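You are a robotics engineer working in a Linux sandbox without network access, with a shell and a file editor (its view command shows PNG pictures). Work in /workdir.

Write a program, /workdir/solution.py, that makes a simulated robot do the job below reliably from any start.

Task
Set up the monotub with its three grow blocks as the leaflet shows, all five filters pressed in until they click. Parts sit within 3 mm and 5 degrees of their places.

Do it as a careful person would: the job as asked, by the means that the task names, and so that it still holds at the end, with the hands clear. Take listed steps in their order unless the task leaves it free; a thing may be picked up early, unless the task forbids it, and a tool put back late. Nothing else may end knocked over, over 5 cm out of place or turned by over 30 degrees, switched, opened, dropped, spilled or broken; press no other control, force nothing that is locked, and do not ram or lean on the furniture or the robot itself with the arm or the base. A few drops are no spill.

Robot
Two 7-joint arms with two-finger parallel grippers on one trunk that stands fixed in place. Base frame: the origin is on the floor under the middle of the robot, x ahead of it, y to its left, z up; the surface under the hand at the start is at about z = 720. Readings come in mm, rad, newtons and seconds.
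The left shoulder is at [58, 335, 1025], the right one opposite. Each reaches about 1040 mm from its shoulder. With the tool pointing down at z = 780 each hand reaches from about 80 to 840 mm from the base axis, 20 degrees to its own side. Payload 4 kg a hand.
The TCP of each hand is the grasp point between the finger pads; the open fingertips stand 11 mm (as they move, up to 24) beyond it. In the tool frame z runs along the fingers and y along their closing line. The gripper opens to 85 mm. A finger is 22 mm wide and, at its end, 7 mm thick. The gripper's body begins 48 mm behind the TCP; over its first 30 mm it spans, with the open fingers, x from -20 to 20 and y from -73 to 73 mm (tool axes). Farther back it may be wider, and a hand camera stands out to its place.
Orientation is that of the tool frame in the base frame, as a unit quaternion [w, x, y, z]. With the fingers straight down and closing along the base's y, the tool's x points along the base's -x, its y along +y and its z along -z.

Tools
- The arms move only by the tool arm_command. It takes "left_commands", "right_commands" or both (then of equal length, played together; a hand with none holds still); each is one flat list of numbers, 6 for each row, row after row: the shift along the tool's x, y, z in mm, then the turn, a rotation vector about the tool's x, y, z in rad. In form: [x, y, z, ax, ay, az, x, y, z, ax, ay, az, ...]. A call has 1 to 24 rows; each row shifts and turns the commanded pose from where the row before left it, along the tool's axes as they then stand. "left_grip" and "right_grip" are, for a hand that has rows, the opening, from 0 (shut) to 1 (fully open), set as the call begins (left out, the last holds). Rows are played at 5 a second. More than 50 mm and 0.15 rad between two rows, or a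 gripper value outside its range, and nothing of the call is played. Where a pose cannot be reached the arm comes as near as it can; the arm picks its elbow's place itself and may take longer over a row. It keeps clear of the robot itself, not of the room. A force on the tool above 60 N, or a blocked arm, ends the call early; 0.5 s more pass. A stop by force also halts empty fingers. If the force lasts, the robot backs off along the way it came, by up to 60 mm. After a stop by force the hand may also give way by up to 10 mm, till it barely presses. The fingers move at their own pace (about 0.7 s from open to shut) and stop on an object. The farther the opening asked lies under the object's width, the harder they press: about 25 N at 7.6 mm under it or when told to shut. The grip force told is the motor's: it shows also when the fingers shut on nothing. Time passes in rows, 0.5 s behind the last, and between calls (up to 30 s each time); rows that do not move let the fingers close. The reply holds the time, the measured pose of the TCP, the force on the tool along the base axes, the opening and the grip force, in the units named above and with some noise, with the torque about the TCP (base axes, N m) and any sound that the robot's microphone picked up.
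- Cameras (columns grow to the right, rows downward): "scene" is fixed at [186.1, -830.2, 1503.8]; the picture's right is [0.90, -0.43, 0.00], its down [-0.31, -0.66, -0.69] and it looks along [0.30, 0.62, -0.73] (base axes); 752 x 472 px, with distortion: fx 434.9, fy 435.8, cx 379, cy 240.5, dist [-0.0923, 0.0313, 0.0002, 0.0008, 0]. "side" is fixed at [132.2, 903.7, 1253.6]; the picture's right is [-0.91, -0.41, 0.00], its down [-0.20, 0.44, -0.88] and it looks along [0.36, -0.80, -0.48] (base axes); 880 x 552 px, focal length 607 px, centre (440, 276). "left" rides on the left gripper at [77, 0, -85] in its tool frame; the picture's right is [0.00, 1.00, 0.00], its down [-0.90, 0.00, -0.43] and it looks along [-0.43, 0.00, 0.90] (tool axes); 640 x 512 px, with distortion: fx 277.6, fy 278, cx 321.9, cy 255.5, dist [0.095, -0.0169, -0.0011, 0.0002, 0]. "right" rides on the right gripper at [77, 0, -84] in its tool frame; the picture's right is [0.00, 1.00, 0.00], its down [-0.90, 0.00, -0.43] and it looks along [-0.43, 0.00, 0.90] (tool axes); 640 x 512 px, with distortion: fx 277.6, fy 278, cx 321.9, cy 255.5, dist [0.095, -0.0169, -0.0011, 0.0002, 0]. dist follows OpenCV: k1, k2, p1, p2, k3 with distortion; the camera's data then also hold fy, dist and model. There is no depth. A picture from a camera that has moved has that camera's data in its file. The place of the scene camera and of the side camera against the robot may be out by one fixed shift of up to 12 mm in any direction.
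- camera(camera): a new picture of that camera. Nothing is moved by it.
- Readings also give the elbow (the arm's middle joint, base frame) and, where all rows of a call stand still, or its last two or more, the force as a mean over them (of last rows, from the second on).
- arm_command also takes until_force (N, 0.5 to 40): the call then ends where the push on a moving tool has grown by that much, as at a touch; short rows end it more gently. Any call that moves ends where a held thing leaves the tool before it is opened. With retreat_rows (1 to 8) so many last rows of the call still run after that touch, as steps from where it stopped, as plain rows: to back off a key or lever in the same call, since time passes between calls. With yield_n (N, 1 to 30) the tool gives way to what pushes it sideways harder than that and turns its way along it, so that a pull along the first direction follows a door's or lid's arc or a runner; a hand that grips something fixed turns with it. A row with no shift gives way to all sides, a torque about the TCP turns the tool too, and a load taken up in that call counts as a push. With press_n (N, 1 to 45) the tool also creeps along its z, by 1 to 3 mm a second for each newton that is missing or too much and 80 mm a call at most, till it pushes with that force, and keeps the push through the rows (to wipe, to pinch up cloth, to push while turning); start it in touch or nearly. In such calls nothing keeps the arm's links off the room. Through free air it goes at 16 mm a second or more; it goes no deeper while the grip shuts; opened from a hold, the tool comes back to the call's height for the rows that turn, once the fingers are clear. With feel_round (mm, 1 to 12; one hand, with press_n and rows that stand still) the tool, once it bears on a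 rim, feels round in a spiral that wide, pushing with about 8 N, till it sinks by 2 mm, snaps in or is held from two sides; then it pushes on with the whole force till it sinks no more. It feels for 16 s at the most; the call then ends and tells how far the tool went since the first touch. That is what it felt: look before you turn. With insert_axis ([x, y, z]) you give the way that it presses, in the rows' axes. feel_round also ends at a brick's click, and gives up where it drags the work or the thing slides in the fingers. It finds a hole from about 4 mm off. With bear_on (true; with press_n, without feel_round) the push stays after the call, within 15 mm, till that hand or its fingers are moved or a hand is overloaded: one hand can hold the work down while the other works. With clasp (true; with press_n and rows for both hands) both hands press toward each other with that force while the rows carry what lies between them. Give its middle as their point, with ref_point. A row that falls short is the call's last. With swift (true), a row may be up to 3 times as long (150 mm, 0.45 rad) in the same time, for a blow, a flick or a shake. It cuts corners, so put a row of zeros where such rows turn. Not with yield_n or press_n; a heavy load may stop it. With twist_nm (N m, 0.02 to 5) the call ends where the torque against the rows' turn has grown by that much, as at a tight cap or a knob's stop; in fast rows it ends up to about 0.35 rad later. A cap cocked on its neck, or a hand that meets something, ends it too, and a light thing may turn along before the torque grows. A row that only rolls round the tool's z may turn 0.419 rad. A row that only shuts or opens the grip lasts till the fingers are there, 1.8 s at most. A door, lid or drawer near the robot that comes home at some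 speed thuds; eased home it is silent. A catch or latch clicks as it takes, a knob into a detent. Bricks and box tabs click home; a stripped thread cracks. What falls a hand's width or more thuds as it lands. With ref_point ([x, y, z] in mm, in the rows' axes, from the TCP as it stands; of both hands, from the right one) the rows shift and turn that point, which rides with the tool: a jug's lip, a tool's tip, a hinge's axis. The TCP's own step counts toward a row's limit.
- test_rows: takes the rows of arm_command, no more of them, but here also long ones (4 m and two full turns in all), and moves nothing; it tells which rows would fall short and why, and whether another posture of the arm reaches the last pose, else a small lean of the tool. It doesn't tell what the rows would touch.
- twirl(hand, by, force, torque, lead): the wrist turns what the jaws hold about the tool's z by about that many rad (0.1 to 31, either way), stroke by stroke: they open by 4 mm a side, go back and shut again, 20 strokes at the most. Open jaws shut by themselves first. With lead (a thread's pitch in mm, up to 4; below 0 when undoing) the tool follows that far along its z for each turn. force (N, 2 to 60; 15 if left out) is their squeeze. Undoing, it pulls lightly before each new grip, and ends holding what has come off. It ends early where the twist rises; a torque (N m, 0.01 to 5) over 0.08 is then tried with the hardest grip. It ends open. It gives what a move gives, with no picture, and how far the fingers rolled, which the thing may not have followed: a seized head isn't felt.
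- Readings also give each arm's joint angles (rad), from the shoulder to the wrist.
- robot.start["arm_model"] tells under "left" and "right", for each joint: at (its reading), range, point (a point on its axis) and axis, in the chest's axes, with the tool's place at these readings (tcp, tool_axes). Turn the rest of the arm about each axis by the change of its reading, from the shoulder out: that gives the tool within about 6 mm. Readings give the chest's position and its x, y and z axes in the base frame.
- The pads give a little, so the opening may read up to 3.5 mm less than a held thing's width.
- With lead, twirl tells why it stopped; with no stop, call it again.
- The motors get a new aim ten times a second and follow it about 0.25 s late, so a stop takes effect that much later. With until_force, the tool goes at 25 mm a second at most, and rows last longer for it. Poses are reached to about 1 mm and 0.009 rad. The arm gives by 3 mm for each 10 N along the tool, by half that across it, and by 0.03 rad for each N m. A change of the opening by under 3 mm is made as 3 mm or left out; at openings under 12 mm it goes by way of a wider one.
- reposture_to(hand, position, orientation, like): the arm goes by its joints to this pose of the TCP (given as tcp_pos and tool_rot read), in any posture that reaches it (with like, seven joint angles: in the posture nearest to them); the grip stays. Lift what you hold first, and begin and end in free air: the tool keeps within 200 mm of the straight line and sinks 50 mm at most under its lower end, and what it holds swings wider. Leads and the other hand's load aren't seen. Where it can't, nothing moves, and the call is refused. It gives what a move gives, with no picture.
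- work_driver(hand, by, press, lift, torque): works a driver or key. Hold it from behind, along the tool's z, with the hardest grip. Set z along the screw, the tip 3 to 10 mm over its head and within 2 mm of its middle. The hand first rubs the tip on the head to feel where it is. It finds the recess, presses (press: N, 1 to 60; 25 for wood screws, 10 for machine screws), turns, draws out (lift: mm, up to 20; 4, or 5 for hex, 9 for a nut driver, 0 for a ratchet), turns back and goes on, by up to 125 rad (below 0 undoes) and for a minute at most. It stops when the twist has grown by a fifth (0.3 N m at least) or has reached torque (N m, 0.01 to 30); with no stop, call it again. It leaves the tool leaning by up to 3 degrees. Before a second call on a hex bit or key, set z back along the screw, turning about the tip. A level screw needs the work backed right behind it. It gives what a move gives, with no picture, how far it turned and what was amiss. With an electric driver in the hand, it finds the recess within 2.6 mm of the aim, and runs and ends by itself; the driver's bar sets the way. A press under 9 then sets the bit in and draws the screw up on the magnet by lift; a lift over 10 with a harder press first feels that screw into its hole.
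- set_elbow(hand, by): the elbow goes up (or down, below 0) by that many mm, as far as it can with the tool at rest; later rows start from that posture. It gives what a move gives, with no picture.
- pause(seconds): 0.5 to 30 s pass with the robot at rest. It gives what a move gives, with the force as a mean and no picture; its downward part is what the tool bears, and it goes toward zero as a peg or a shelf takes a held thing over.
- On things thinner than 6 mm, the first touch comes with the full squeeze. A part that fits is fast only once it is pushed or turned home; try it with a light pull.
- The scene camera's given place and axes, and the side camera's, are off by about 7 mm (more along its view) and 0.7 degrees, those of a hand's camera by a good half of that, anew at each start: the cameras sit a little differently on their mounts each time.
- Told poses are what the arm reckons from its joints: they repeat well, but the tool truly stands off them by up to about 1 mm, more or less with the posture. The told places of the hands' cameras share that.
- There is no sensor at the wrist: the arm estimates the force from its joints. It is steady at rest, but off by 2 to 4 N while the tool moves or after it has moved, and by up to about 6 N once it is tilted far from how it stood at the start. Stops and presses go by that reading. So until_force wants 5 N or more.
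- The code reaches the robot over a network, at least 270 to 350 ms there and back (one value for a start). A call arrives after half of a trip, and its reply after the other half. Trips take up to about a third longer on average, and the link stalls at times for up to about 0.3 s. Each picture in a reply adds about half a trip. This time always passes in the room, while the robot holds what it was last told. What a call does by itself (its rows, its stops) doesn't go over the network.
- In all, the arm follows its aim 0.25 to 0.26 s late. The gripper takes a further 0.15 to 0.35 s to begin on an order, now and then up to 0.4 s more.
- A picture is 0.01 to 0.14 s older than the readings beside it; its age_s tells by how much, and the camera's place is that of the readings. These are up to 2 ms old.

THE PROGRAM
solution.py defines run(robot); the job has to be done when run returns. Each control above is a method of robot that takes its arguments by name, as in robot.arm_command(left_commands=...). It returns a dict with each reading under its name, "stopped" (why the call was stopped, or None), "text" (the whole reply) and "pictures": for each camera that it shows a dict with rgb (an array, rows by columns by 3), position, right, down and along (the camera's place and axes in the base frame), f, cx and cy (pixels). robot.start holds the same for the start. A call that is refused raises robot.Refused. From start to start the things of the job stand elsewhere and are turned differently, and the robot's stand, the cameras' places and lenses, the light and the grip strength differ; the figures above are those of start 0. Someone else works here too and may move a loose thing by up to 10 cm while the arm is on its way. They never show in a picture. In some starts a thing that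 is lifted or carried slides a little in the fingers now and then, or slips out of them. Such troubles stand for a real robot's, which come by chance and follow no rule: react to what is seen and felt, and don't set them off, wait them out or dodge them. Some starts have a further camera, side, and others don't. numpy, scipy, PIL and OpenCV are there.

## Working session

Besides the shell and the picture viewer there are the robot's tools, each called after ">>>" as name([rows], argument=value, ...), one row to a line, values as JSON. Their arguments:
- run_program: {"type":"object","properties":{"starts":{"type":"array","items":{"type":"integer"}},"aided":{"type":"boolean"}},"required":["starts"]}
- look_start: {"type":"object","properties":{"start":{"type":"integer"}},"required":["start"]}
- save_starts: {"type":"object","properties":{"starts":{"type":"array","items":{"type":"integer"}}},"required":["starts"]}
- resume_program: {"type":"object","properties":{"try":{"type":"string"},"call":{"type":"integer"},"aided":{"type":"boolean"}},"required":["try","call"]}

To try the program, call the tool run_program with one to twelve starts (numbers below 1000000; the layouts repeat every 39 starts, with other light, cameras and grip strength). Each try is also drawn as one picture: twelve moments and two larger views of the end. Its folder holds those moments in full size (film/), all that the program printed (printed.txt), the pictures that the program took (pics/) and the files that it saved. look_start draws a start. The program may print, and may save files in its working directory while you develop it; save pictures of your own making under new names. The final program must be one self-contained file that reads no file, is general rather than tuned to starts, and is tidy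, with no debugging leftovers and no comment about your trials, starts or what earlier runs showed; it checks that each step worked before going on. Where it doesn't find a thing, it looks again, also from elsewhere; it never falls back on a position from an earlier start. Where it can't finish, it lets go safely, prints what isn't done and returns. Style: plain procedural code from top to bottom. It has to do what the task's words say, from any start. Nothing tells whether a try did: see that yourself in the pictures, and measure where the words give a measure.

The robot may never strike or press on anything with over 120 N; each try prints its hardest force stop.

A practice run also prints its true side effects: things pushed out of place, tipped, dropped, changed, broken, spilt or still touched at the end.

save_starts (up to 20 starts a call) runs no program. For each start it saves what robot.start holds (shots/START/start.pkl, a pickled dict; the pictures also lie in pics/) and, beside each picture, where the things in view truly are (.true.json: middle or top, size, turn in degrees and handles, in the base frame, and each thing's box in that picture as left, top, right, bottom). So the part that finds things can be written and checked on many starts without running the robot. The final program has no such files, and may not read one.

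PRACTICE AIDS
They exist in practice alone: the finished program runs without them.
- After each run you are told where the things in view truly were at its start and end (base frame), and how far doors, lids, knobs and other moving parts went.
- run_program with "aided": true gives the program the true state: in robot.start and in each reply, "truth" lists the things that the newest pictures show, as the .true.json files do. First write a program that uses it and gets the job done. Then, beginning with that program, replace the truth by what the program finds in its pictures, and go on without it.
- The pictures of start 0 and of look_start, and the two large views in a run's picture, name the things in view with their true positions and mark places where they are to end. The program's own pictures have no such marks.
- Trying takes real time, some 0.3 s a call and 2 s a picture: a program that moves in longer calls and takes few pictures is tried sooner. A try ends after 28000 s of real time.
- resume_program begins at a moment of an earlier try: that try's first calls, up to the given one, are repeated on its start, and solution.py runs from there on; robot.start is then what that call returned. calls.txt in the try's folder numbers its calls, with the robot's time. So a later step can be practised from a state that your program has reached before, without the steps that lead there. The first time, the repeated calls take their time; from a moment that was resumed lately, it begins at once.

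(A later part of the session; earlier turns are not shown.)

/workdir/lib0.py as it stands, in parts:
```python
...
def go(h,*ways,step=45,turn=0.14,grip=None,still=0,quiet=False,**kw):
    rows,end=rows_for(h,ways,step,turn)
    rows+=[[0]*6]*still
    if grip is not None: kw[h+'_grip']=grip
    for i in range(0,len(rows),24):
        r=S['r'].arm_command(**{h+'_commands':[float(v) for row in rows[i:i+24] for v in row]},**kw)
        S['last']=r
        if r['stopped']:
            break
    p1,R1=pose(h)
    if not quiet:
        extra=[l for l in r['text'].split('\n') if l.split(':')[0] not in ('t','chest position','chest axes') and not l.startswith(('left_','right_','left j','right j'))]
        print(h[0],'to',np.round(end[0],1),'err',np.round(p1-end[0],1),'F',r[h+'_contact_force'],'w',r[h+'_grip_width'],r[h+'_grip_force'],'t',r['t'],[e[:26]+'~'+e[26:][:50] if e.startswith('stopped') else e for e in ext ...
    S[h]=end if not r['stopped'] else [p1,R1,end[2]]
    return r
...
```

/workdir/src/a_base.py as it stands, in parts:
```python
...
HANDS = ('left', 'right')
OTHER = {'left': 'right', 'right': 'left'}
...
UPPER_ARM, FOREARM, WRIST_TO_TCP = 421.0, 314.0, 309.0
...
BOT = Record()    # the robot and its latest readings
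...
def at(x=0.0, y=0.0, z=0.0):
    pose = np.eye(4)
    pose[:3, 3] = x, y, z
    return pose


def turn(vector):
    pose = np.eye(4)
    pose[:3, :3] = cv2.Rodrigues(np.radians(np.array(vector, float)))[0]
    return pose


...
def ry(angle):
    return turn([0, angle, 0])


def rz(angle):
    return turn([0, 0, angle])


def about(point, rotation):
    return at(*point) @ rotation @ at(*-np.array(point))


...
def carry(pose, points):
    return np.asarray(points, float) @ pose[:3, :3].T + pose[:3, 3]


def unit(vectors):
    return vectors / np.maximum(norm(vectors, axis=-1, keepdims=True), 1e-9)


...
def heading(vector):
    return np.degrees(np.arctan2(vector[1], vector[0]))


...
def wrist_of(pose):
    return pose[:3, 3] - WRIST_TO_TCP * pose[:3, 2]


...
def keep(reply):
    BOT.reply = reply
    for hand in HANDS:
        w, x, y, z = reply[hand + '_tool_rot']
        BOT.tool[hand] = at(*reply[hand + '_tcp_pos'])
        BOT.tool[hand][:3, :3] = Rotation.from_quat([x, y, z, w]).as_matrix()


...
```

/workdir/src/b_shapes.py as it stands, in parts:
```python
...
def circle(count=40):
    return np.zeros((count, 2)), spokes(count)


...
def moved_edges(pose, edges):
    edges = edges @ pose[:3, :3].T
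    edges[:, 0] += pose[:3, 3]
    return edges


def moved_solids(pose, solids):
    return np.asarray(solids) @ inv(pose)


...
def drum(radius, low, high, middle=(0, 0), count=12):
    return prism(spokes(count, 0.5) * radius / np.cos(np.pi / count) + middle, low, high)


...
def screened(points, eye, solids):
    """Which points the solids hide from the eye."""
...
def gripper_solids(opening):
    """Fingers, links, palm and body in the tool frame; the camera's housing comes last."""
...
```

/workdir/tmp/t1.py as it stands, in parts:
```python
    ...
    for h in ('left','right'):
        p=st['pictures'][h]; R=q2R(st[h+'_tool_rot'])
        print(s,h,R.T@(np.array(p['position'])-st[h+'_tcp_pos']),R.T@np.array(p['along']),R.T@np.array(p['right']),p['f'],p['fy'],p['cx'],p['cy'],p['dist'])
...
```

```bash
cd /workdir && cat > src/c_vision.py <<'EOF'
# ---------------------------------------------------------------- pictures

MOUNT = np.array([[0, -0.9028, -0.43, 76.85], [1, 0, 0, 0], [0, -0.43, 0.9028, -84.8], [0, 0, 0, 1]])
WOOD = np.array([140.0, 99.0, 80.0])    # the table's colour, which sets the white balance


def arm_solids(hand):
    """The gripper and the forearm of an arm as it stands."""
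    tool, elbow = BOT.tool[hand], np.array(BOT.reply[hand + '_elbow'])
    along = unit(wrist_of(tool) - elbow)
    forearm = at(*elbow) @ rz(heading(along)) @ ry(np.degrees(np.arccos(along[2])))
    return np.r_[moved_solids(tool, gripper_solids(BOT.reply[hand + '_grip_width'])),
                 moved_solids(forearm, [drum(55, -50, FOREARM + 50)])]


def view_of(hand, picture):
    """A hand camera's picture with the pose of the tool and what of the robot may be in the way."""
    axes = np.array([picture['right'], picture['down'], picture['along']]).T
    BOT.tool[hand][:3, :3] = Rotation.from_matrix(axes @ MOUNT[:3, :3].T).as_matrix()
    image = cv2.GaussianBlur(picture['rgb'].astype(np.float32), (0, 0), 0.6)
    some = image[::4, ::4].reshape(-1, 3) + 2
    red, green = np.log(some[:, :2] / some[:, 2:]).T
    wood = (red > 0.3) & (red < 0.85) & (green > 0.15 * red) & (green < 0.55 * red) & (some[:, 0] > 70)
    if wood.mean() > 0.04:
        BOT.gain[hand] = WOOD / np.median(some[wood], axis=0)
    lens = np.array([[picture['f'], 0, picture['cx']], [0, picture['fy'], picture['cy']], [0, 0, 1]])
    own = moved_solids(BOT.tool[hand], gripper_solids(BOT.reply[hand + '_grip_width'] - 1)[:-1])
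    return Record(hand=hand, tool=BOT.tool[hand].copy(), lens=lens, dist=np.array(picture['dist'], float),
                  image=image * np.float32(BOT.gain[hand]), robot=np.r_[own, arm_solids(OTHER[hand])], masks={})


def look(hand):
    return view_of(hand, BOT.robot.camera(camera=hand)['pictures'][hand])


def camera_of(view):
    return view.tool @ BOT.mount[view.hand]


def project(view, points):
    """The pixels of points; far outside the picture for those that are not before the camera."""
    local = carry(inv(camera_of(view)), points)
    x, y = np.moveaxis(np.clip(local[..., :2] / np.maximum(local[..., 2:], 1e-3), -1.3, 1.3), -1, 0)
    k1, k2, p1, p2, k3 = view.dist
    r = x * x + y * y
    gain = 1 + r * (k1 + r * (k2 + r * k3))
    bent = np.stack([x * gain + 2 * p1 * x * y + p2 * (r + 2 * x * x),
                     y * gain + 2 * p2 * x * y + p1 * (r + 2 * y * y)], axis=-1)
    return bent * view.lens.diagonal()[:2] + view.lens[:2, 2]


def sample(image, pixels, method=cv2.INTER_LINEAR):
    return cv2.remap(image, pixels.astype(np.float32), None, method)


def masks_of(view):
    """Where the picture has each of the kit's colours, thin lines, and a view clear of the robot."""
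    if not view.masks:
        r, g, b = np.moveaxis(view.image + 2, -1, 0)
        red, green = np.log(r / b), np.log(g / b)
        grey = (np.abs(red - 0.05) < 0.3) & (np.abs(green) < 0.25)
        bright = np.log(g)
        slope = np.hypot(cv2.Sobel(bright, -1, 1, 0), cv2.Sobel(bright, -1, 0, 1))
        masks = {'blue': red < -0.35, 'green': g > 1.2 * np.maximum(r, b), 'grey': grey,
                 'orange': (red > 0.88) & (green < 0.6 * red) & (r > 60), 'yellow': (green > 0.4) & (green > 0.7 * red),
                 'dark': (g < 85) & (np.abs(red) < 0.28), 'white': grey & (g > 150),
                 'cream': (green > 0.58 * red - 0.05) & (red > -0.08) & (g > 125 - 200 * np.clip(red, 0, 0.3)),
                 'line': np.clip(slope / 0.5, 0, 1)}
        view.masks = {name: mask.astype(np.float32) for name, mask in masks.items()}
        height, width = g.shape
        pixels = np.mgrid[3.5:height:8, 3.5:width:8][::-1].reshape(2, -1).T
        rays = cv2.undistortPoints(pixels[:, None].copy(), view.lens, view.dist)[:, 0]
        camera = camera_of(view)
        hidden = screened(carry(camera, np.c_[rays, np.ones(len(rays))] * 700), camera[:3, 3], view.robot)
        clear = cv2.erode(np.float32(~hidden).reshape(-1, (width + 4) // 8), np.ones((3, 3)))
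        view.masks['clear'] = cv2.resize(clear, (width, height))
    return view.masks


# ---------------------------------------------------------------- fitting edges

def edge_offsets(view, pixels, across, reach):
    """For each pixel how far across its edge the picture's own edge lies, and how strong that is."""
    steps = np.arange(-reach - 1, reach + 1.01, 0.5)
    lines = pixels[:, None] + steps[:, None] * across[:, None]
    along = across[:, None, ::-1] * [1, -1]
    colours = sum(sample(view.image, lines + k * along, cv2.INTER_CUBIC) for k in (-1, 0, 1)) / 3
    slope = norm(colours[:, 2:] - colours[:, :-2], axis=2)
    before, here, after = slope[:, :-2], slope[:, 1:-1], slope[:, 2:]
    peaks = (here > before) * (here >= after) * np.sqrt(here) * np.exp(-(steps[2:-2] / reach) ** 2)
    best = np.arange(len(peaks)), peaks.argmax(axis=1)
    bend = np.minimum(before[best] - 2 * here[best] + after[best], -1e-6)
    found = peaks[best] > 0
    return (steps[2:-2][best[1]] + (before[best] - after[best]) / bend / 4) * found, here[best] * found


def showing(view, edges, solids):
    """Which samples of the edges the view shows."""
    eye = camera_of(view)[:3, 3]
    sight = eye - edges[:, 0]
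    pixels = project(view, edges[:, 0])
    shown = ((edges[:, 2] * sight).sum(axis=1) > 0) != ((edges[:, 3] * sight).sum(axis=1) > 0)
    shown &= ((pixels > 5) & (pixels < np.array(view.image.shape[1::-1]) - 6)).all(axis=1)
    shown[shown] = ~screened(edges[shown, 0], eye, solids)
    return shown


def compare(view, edges, reach):
    """Sets edges against the picture: offsets (pixels), their weights, and how they change per mm."""
    points, tangents = edges[:, 0], edges[:, 1]
    pixels = project(view, points)
    across = unit(project(view, points + 0.1 * tangents) - pixels)[:, ::-1] * [1, -1]
    aside = unit(np.cross(tangents, camera_of(view)[:3, 3] - points))
    slopes = aside * ((project(view, points + 0.1 * aside) - pixels) * across).sum(axis=1, keepdims=True) * 10
    offsets, strengths = edge_offsets(view, pixels, across, reach)
    return offsets, np.clip(strengths / 12, 0, 1) ** 2 / (1 + (offsets / (0.3 * reach)) ** 2), slopes


def levers(points, slopes, pose):
    """How the offsets change with a shift and a turn of the pose along its own axes."""
    turns = np.radians(np.cross(points - pose[:3, 3], slopes))
    return np.c_[slopes @ pose[:3, :3], turns @ pose[:3, :3]]


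def nudged(pose, change):
    return pose @ at(*change[:3]) @ turn(change[3:])


def leeway(frame, pose, play):
    """The stiffness that holds a pose whose play is given along and about the axes of a frame."""
    axes = np.kron(np.eye(2), frame[:3, :3].T @ pose[:3, :3])
    return axes.T @ np.diag(1 / np.square(play)) @ axes


def seen_edges(view, kind, pose, others):
    """The edges of a part at a pose that a view shows, with the solids of other things about."""
    edges = moved_edges(pose, kind.edges)
    own = moved_solids(pose, kind.solids[5:] if kind is TUB else kind.solids)
    return edges[showing(view, edges, np.r_[view.robot, own, others])]


def fit(kind, pose, views, others, stiffness, reaches=(7, 5, 4, 3, 2.5, 2, 2, 1.5)):
    """Moves a pose till the part's edges lie on those of the pictures.

    Returns the pose, the share of its visible edges that the pictures bear out, and their number.
    """
    middle = at(z=kind.height / 2)
    frame, change = pose @ middle, np.zeros(6)
    for turn_no, reach in enumerate(reaches):
        if turn_no % 3 == 0:
            pose = nudged(frame, change) @ inv(middle)
            shown = [(view, moved_edges(inv(pose @ middle), seen_edges(view, kind, pose, others))) for view in views]
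        here, normal, pull, borne = nudged(frame, change), stiffness.copy(), -stiffness @ change, [[]]
        for view, edges in shown:
            if len(edges):
                edges = moved_edges(here, edges)
                offsets, weights, slopes = compare(view, edges, reach)
                lever = levers(edges[:, 0], slopes, here)
                normal += lever.T @ (lever * weights[:, None])
                pull += lever.T @ (weights * offsets)
                borne.append(weights * (1 + (offsets / (0.3 * reach)) ** 2) * (np.abs(offsets) < 0.9))
        change += np.linalg.solve(normal, pull)
    borne = np.concatenate(borne)
    return Record(pose=nudged(frame, change) @ inv(middle), share=borne.sum() / (len(borne) + 4), count=len(borne))


# ---------------------------------------------------------------- searching by colour

def candidates(kind, views, middle, half, level, count):
    """The poses, upright on a level and near a place, where the views best show a part's colours."""
    cell = 4.0 if kind.radius > 100 else 2.0
    size = int(kind.radius / cell) + 6
    xs, ys = (np.arange(-h - size * cell, h + size * cell, cell) + m for m, h in zip(middle, half))
    plan = np.stack(np.meshgrid(xs, ys, indexing='ij'), axis=-1)
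    maps = []
    for colour, heights, _ in kind.patches:
        total = seen = 0
        for view in views:
            masks = masks_of(view)
            pixels = [project(view, np.dstack([plan, np.full(plan.shape[:2], level + z)])) for z in heights]
            clear = np.min([sample(masks['clear'], some) for some in pixels], axis=0)
            total = total + clear * (2 * np.min([sample(masks[colour], some) for some in pixels], axis=0) - 1)
            seen = seen + clear
        maps.append(total / np.maximum(seen + 0.3, 1))
    stencil = np.mgrid[-size:size + 1, -size:size + 1].transpose(1, 2, 0) * cell
    yaws = np.arange(0, max(kind.period, 1), 4 if kind.radius > 100 else 6 if kind.radius > 50 else 15)
    scores = np.zeros((len(yaws), len(xs) - 2 * size, len(ys) - 2 * size), np.float32)
    for score, yaw in zip(scores, yaws):
        for evidence, (_, _, shape) in zip(maps, kind.patches):
            depth = shape(stencil @ rz(yaw)[:2, :2])
            inside, around = depth < -0.5, (depth > 1) & (depth < 4 * cell)
            inside = inside * np.where(depth > -4 * cell, 1, 0.2)
            weights = np.float32(inside / inside.sum() - around / around.sum())
            score += cv2.filter2D(evidence, -1, weights)[size:-size, size:-size] / (2 * len(maps))
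    plan, found = plan[size:-size, size:-size], []
    while len(found) < count and scores.max() > 0.08:
        k, i, j = np.unravel_index(scores.argmax(), scores.shape)
        found.append((at(*plan[i, j], level) @ rz(yaws[k]), scores[k, i, j]))
        alike = np.abs((yaws - yaws[k] + kind.period / 2) % max(kind.period, 1) - kind.period / 2) < 50
        scores[alike[:, None, None] & (norm(plan - plan[i, j], axis=-1) < 14 + kind.radius / 5)] = 0
    return found


# ---------------------------------------------------------------- calibrating the hand cameras

def find_pads(view):
    """Shifts a camera on its mount till the strips of the open fingers are where it shows them."""
    points = PAD_STRIPS[:, 0]
    inward = np.cross([1, 0, 0], PAD_STRIPS[:, 1]) * 1.3
    shifts = np.mgrid[-12:13:1.5, -12:13:1.5, -12:13:1.5].reshape(3, -1).T
    light = np.log(view.image[..., 1] + 10)
    inside, outside = (sample(light, project(view, carry(view.tool, points + side * inward - shifts[:, None])))
                       for side in (1, -1))
    BOT.mount[view.hand] = at(*shifts[np.clip(inside - outside, -0.2, 0.4).sum(axis=1).argmax()]) @ MOUNT


def calibrate(views, things, reaches):
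    """Fits both camera mounts, and the things on the table, to the views and the fingers in them."""
    for reach in reaches:
        size = 12 + 6 * len(things)
        normal, pull = np.diag(np.resize([0.05] * 3 + [3.0] * 3, size)), np.zeros(size)
        for view in views:
            mount = 6 * HANDS.index(view.hand) + np.arange(6)
            sets = [(moved_edges(view.tool, PAD_STRIPS), None)]
            sets += [(seen_edges(view, thing.kind, thing.pose, solids_of(things, thing)), k)
                     for k, thing in enumerate(things)]
            for edges, k in sets:
                if len(edges):
                    offsets, weights, slopes = compare(view, edges, reach)
                    lever = np.zeros((len(edges), size))
                    lever[:, mount] = -levers(edges[:, 0], slopes, camera_of(view))
                    if k is not None:
                        lever[:, 12 + 6 * k + np.array([0, 1, 5])] = levers(edges[:, 0], slopes, things[k].pose)[:, [0, 1, 5]]
                    normal += lever.T @ (lever * weights[:, None])
                    pull += lever.T @ (weights * offsets)
        changes = np.linalg.solve(normal, pull).reshape(-1, 6)
        for hand, change in zip(HANDS, changes):
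            BOT.mount[hand] = nudged(BOT.mount[hand], change)
        for thing, change in zip(things, changes[2:]):
            thing.pose = nudged(thing.pose, change)


def solids_of(things, *but):
    return np.concatenate([np.zeros((0, 14, 4))] + [moved_solids(thing.pose, thing.kind.solids) for thing in things
                                                    if not any(thing is other for other in but)])


EOF
cat > off.py <<'EOF'
"""offline helpers"""
import sys, os, glob, pickle, json, time
import numpy as np, cv2
src=''.join(open(f).read() for f in sorted(glob.glob('/workdir/src/*.py')))
exec(compile(src,'src','exec'))
np.set_printoptions(precision=2,suppress=True,linewidth=220)
def note(*a): print(*a)
def reset(start):
    BOT.tool={}; BOT.skins={}; BOT.gain={h:np.ones(3) for h in HANDS}; BOT.mount={h:MOUNT.copy() for h in HANDS}; keep(start)
def load(d,only=None):
    log=pickle.load(open(d+'/log.pkl','rb')); reset(log[0][2])
    files={c:sorted(glob.glob(f'{d}/pics/*_{c}.png')) for c in HANDS}; idx={c:0 for c in HANDS}; out=[]; truth={}
    for n,(name,kw,r) in enumerate(log):
        if 'left_tcp_pos' in r: keep(r)
        for c,p in r['pictures'].items():
            if c not in HANDS or idx[c]>=len(files[c]): continue
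            f=files[c][idx[c]]; idx[c]+=1
            if only is not None and n not in only: continue
            p=dict(p,rgb=cv2.imread(f)[:,:,::-1]); v=view_of(c,p); v.file=f; v.call=n; v.truth=r.get('truth'); v.reply=BOT.reply; out.append(v)
    return out,log
NAMES={'monotub':TUB,'drain grid':GRID,'grow block':BLOCK,'monotub lid':LID,'vent filter':VENT,'mist nozzle':NOZZLE,'humidity gauge':GAUGE,'air fan':FAN,'fan filter':CAP}
def layout(s):
    T={}
    for f in glob.glob(f'/workdir/shots/{s%39}/pics/*.true.json'):
        for t in json.load(open(f))['things']:
            if t['name'] in NAMES: T[(t['name'],tuple(t['centre']))]=t
    return list(T.values())
def tile(ims,out,cols):
    H=max(i.shape[0] for i in ims);W=max(i.shape[1] for i in ims)
    ims=[cv2.copyMakeBorder(i,0,H-i.shape[0],0,W-i.shape[1],0) for i in ims]
    while len(ims)%cols: ims.append(ims[0]*0)
    cv2.imwrite(out,np.vstack([np.hstack(ims[i:i+cols]) for i in range(0,len(ims),cols)]))
def draw(v,things,z=1.,crop=None,size=None,pads=False,others=None):
    sets=[seen_edges(v,t.kind,t.pose,solids_of(others or things,t)) for t in things]+([moved_edges(v.tool,PAD_STRIPS)] if pads else [])
    E=np.concatenate(sets); im=np.clip(v.image[:,:,::-1]*1.15,0,255).astype(np.uint8); lo=np.zeros(2); hi=np.array([640,512.])
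    if len(E):
        uv=project(v,E[:,0]); o,w,_=compare(v,E,1.5)
        if crop: lo=np.maximum(uv.min(0)-crop,0); hi=np.minimum(uv.max(0)+crop,hi); z=size/max(hi-lo)
    im=cv2.warpAffine(im,np.array([[z,0,-lo[0]*z],[0,z,-lo[1]*z]]),tuple(((hi-lo)*z).astype(int)),flags=cv2.INTER_CUBIC)
    if len(E):
        for q,ww in zip(uv,w): cv2.circle(im,tuple(np.round((q-lo)*z*8).astype(int)),9,(0,255,0) if ww>0.2 else (0,0,255),-1,cv2.LINE_AA,3)
    return im
def show(T): return f'{T[:3,3].round(1)} {Rotation.from_matrix(T[:3,:3]).as_euler("ZYX",degrees=True).round(1)}'
EOF
cat > tmp/t2.py <<'EOF'
from off import *
V,log=load('runs/010_start44')
for v in V[:2]: find_pads(v)
calibrate(V,[],(4,3,2,2)); print({h:show(inv(MOUNT)@BOT.mount[h]) for h in HANDS})
ims=[]
for v in (V[2],V[3],V[7]):
    m=masks_of(v); ims.append(draw(v,[],pads=True))
    c=np.zeros((512,640,3),np.float32)
    for k,col in (('cream',(150,200,200)),('dark',(90,40,90)),('white',(255,255,255)),('blue',(255,0,0)),('green',(0,255,0)),('orange',(0,120,255)),('yellow',(0,255,255))): c[m[k]>0]=col
    ims.append((c*(0.4+0.6*m['clear'][...,None])).astype(np.uint8))
    ims.append((np.dstack([m['grey']*.6,m['line'],m['cream']*.6])*255).astype(np.uint8))
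tile(ims,'tmp/a.png',3)
EOF
time python3 tmp/t2.py
```

```text
{'left': '[ 3.8 -0.4 -9.1] [ 0.1 -0.5 -0.2]', 'right': '[4.7 3.2 5. ] [-0.1  0.2 -0.1]'}
real	0m1.370s
user	0m1.224s
sys	0m0.253s
```

View /workdir/tmp/a.png

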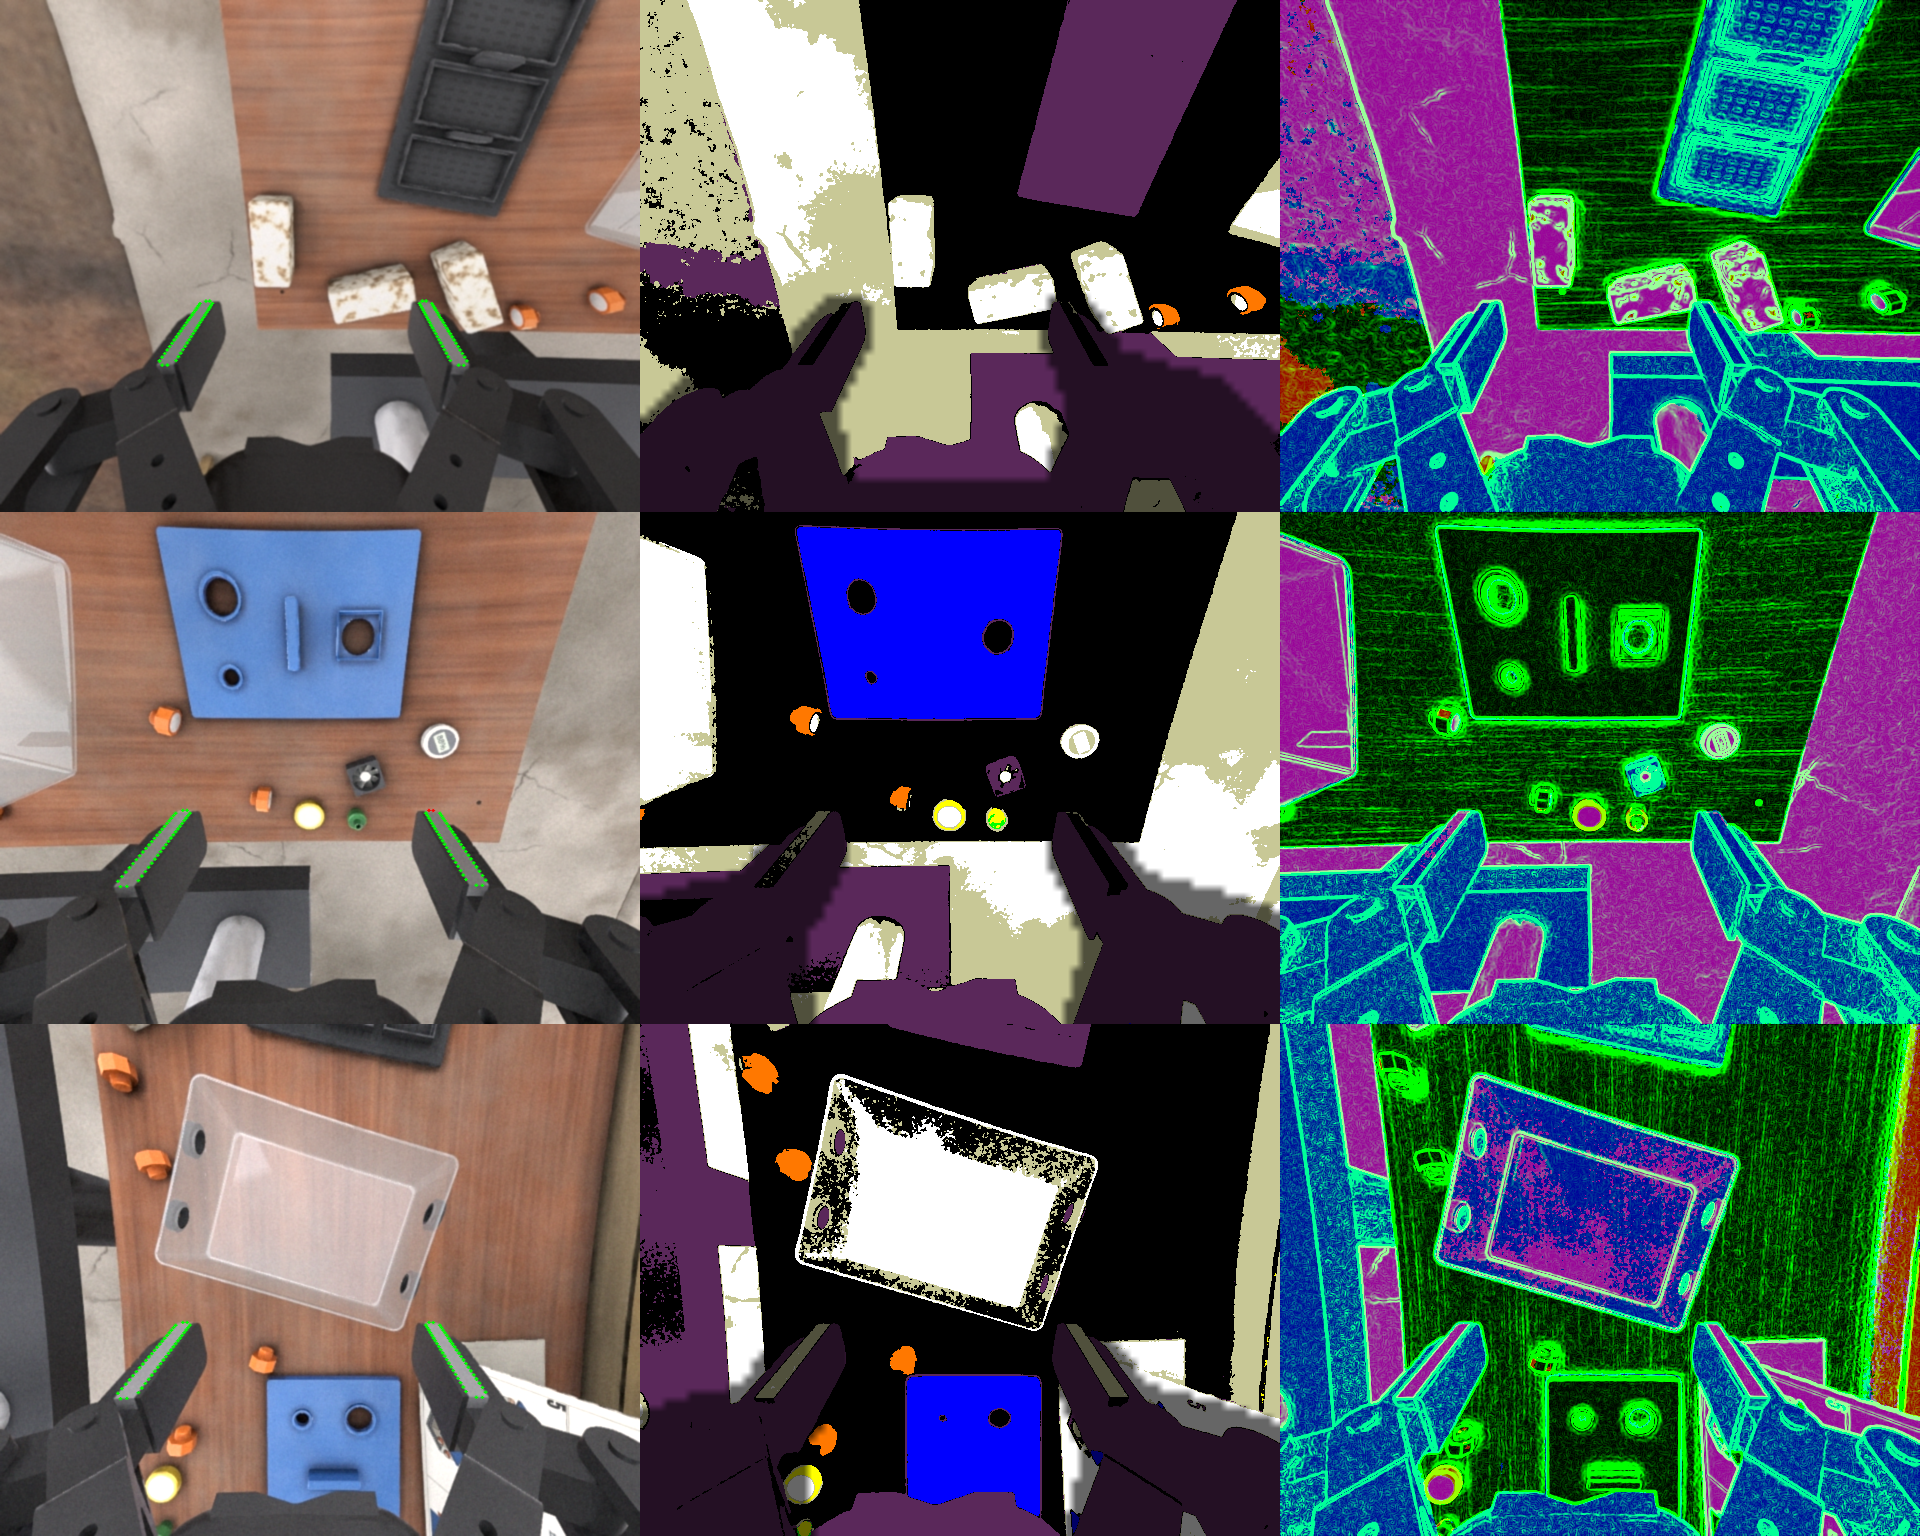

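```bash
cd /workdir; ls; wc -l src/*; cat src/a_base.py
```

```text
ba.py
devlog.py
dv.py
lib0.py
m1.py
m2.py
m3.py
m4.py
meas.py
off.py
pics
runs
shots
solution.py
src
start0
tmp
  155 src/a_base.py
  264 src/b_shapes.py
  247 src/c_vision.py
  666 total
"""Sets up the monotub with two arms, guided by the two hand cameras.

Lengths are in mm and angles in degrees. A pose is a 4 x 4 matrix, in the base frame unless said
otherwise. Each part has its own frame in the middle of its underside, with z up as it sits in the
finished kit.
"""
from types import SimpleNamespace as Record

import cv2
import numpy as np
from numpy.linalg import inv, norm
from scipy.spatial.transform import Rotation

TABLE = 720.0
HANDS = ('left', 'right')
OTHER = {'left': 'right', 'right': 'left'}
SIDE = {'left': 1, 'right': -1}
SHOULDER = {hand: np.array([58.0, 335.0 * SIDE[hand], 1025.0]) for hand in HANDS}
UPPER_ARM, FOREARM, WRIST_TO_TCP = 421.0, 314.0, 309.0
NEAREST, FARTHEST = 256.0, 726.0    # shoulder to wrist
OPEN = 85.0
UP = np.array([0.0, 0.0, 1.0])

BOT = Record()    # the robot and its latest readings
KIT = Record()    # what is known of the things on the table


# ---------------------------------------------------------------- poses

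def at(x=0.0, y=0.0, z=0.0):
    pose = np.eye(4)
    pose[:3, 3] = x, y, z
    return pose


def turn(vector):
    pose = np.eye(4)
    pose[:3, :3] = cv2.Rodrigues(np.radians(np.array(vector, float)))[0]
    return pose


def rx(angle):
    return turn([angle, 0, 0])


def ry(angle):
    return turn([0, angle, 0])


def rz(angle):
    return turn([0, 0, angle])


def about(point, rotation):
    return at(*point) @ rotation @ at(*-np.array(point))


def raised(pose, height):
    return at(z=height) @ pose


def carry(pose, points):
    return np.asarray(points, float) @ pose[:3, :3].T + pose[:3, 3]


def unit(vectors):
    return vectors / np.maximum(norm(vectors, axis=-1, keepdims=True), 1e-9)


def apart(a, b):
    """The distance and the angle between two poses."""
    cosine = (np.trace(a[:3, :3].T @ b[:3, :3]) - 1) / 2
    return norm(a[:3, 3] - b[:3, 3]), np.degrees(np.arccos(np.clip(cosine, -1, 1)))


def heading(vector):
    return np.degrees(np.arctan2(vector[1], vector[0]))


def pointing(yaw, pitch=0.0, roll=0.0):
    """The tool pointing down. At yaw 0 its camera is on the robot's side; pitch raises the camera."""
    return rz(yaw) @ ry(pitch) @ rx(roll) @ ry(180)


# ---------------------------------------------------------------- moving the arms

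def wrist_of(pose):
    return pose[:3, 3] - WRIST_TO_TCP * pose[:3, 2]


def tool_angles(hand, pose, twist=0.0):
    """Yaw, pitch and roll of the tool, the yaw counted through the range of the last joint."""
    level = (pose @ ry(180))[:3, :3]
    middle = heading(wrist_of(pose) - SHOULDER[hand]) + SIDE[hand] * (180 - twist)
    yaw = middle + (heading(level[:, 0]) - middle + 180) % 360 - 180
    return np.array([yaw, -np.degrees(np.arcsin(level[2, 0])), heading(level[2, :0:-1])])


def within_reach(hand, pose):
    """The pose, drawn in level toward the shoulder if the arm is too short for it."""
    line = wrist_of(pose) - SHOULDER[hand]
    excess = norm(line[:2]) - np.sqrt(max((FARTHEST + 4) ** 2 - line[2] ** 2, 1))
    return at(*(-max(excess, 0) * unit(line[:2]))) @ pose


def rows_through(hand, poses, step):
    """Rows for arm_command that lead from where the hand is through the poses."""
    last = BOT.tool[hand]
    twist = np.degrees(BOT.reply[hand + '_joint angles'][6])
    place, angles = last[:3, 3], tool_angles(hand, last, twist)
    rows = []
    for pose in poses:
        shift = pose[:3, 3] - place
        swing = tool_angles(hand, pose) - angles
        if apart(pose, last)[1] < 10 and abs(swing[0]) > 180:
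            swing[0] -= 360 * np.sign(swing[0])
        count = int(max(norm(shift) / step, np.abs(swing).sum() / 8)) + 1
        for share in np.arange(1, count + 1) / count:
            here = within_reach(hand, at(*(place + share * shift)) @ pointing(*(angles + share * swing)))
            row = inv(last) @ here
            rows.append([*row[:3, 3], *Rotation.from_matrix(row[:3, :3]).as_rotvec()])
            last = here
        place, angles = pose[:3, 3], angles + swing
    return rows


def keep(reply):
    BOT.reply = reply
    for hand in HANDS:
        w, x, y, z = reply[hand + '_tool_rot']
        BOT.tool[hand] = at(*reply[hand + '_tcp_pos'])
        BOT.tool[hand][:3, :3] = Rotation.from_quat([x, y, z, w]).as_matrix()


def move(ways, opening=None, step=40.0, rest=1, **options):
    """Moves each hand named in ways through its poses. Tells whether the move ran to its end."""
    rows = {hand: rows_through(hand, poses, step) for hand, poses in ways.items()}
    count = max(len(some) for some in rows.values()) + rest
    if opening is not None:
        options.update({hand + '_grip': float(np.clip(opening / OPEN, 0, 1)) for hand in ways})
    for first in range(0, count, 24):
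        for hand, some in rows.items():
            some = (some + [[0.0] * 6] * count)[first:min(first + 24, count)]
            options[hand + '_commands'] = [float(value) for row in some for value in row]
        keep(BOT.robot.arm_command(**options))
        if BOT.reply['stopped']:
            return False
    return True


def viewpoint(place, yaw, pitch):
    """The tool pose that puts the hand's camera at a place."""
    return at(*place) @ pointing(yaw, pitch) @ at(-77, 0, 85)
```

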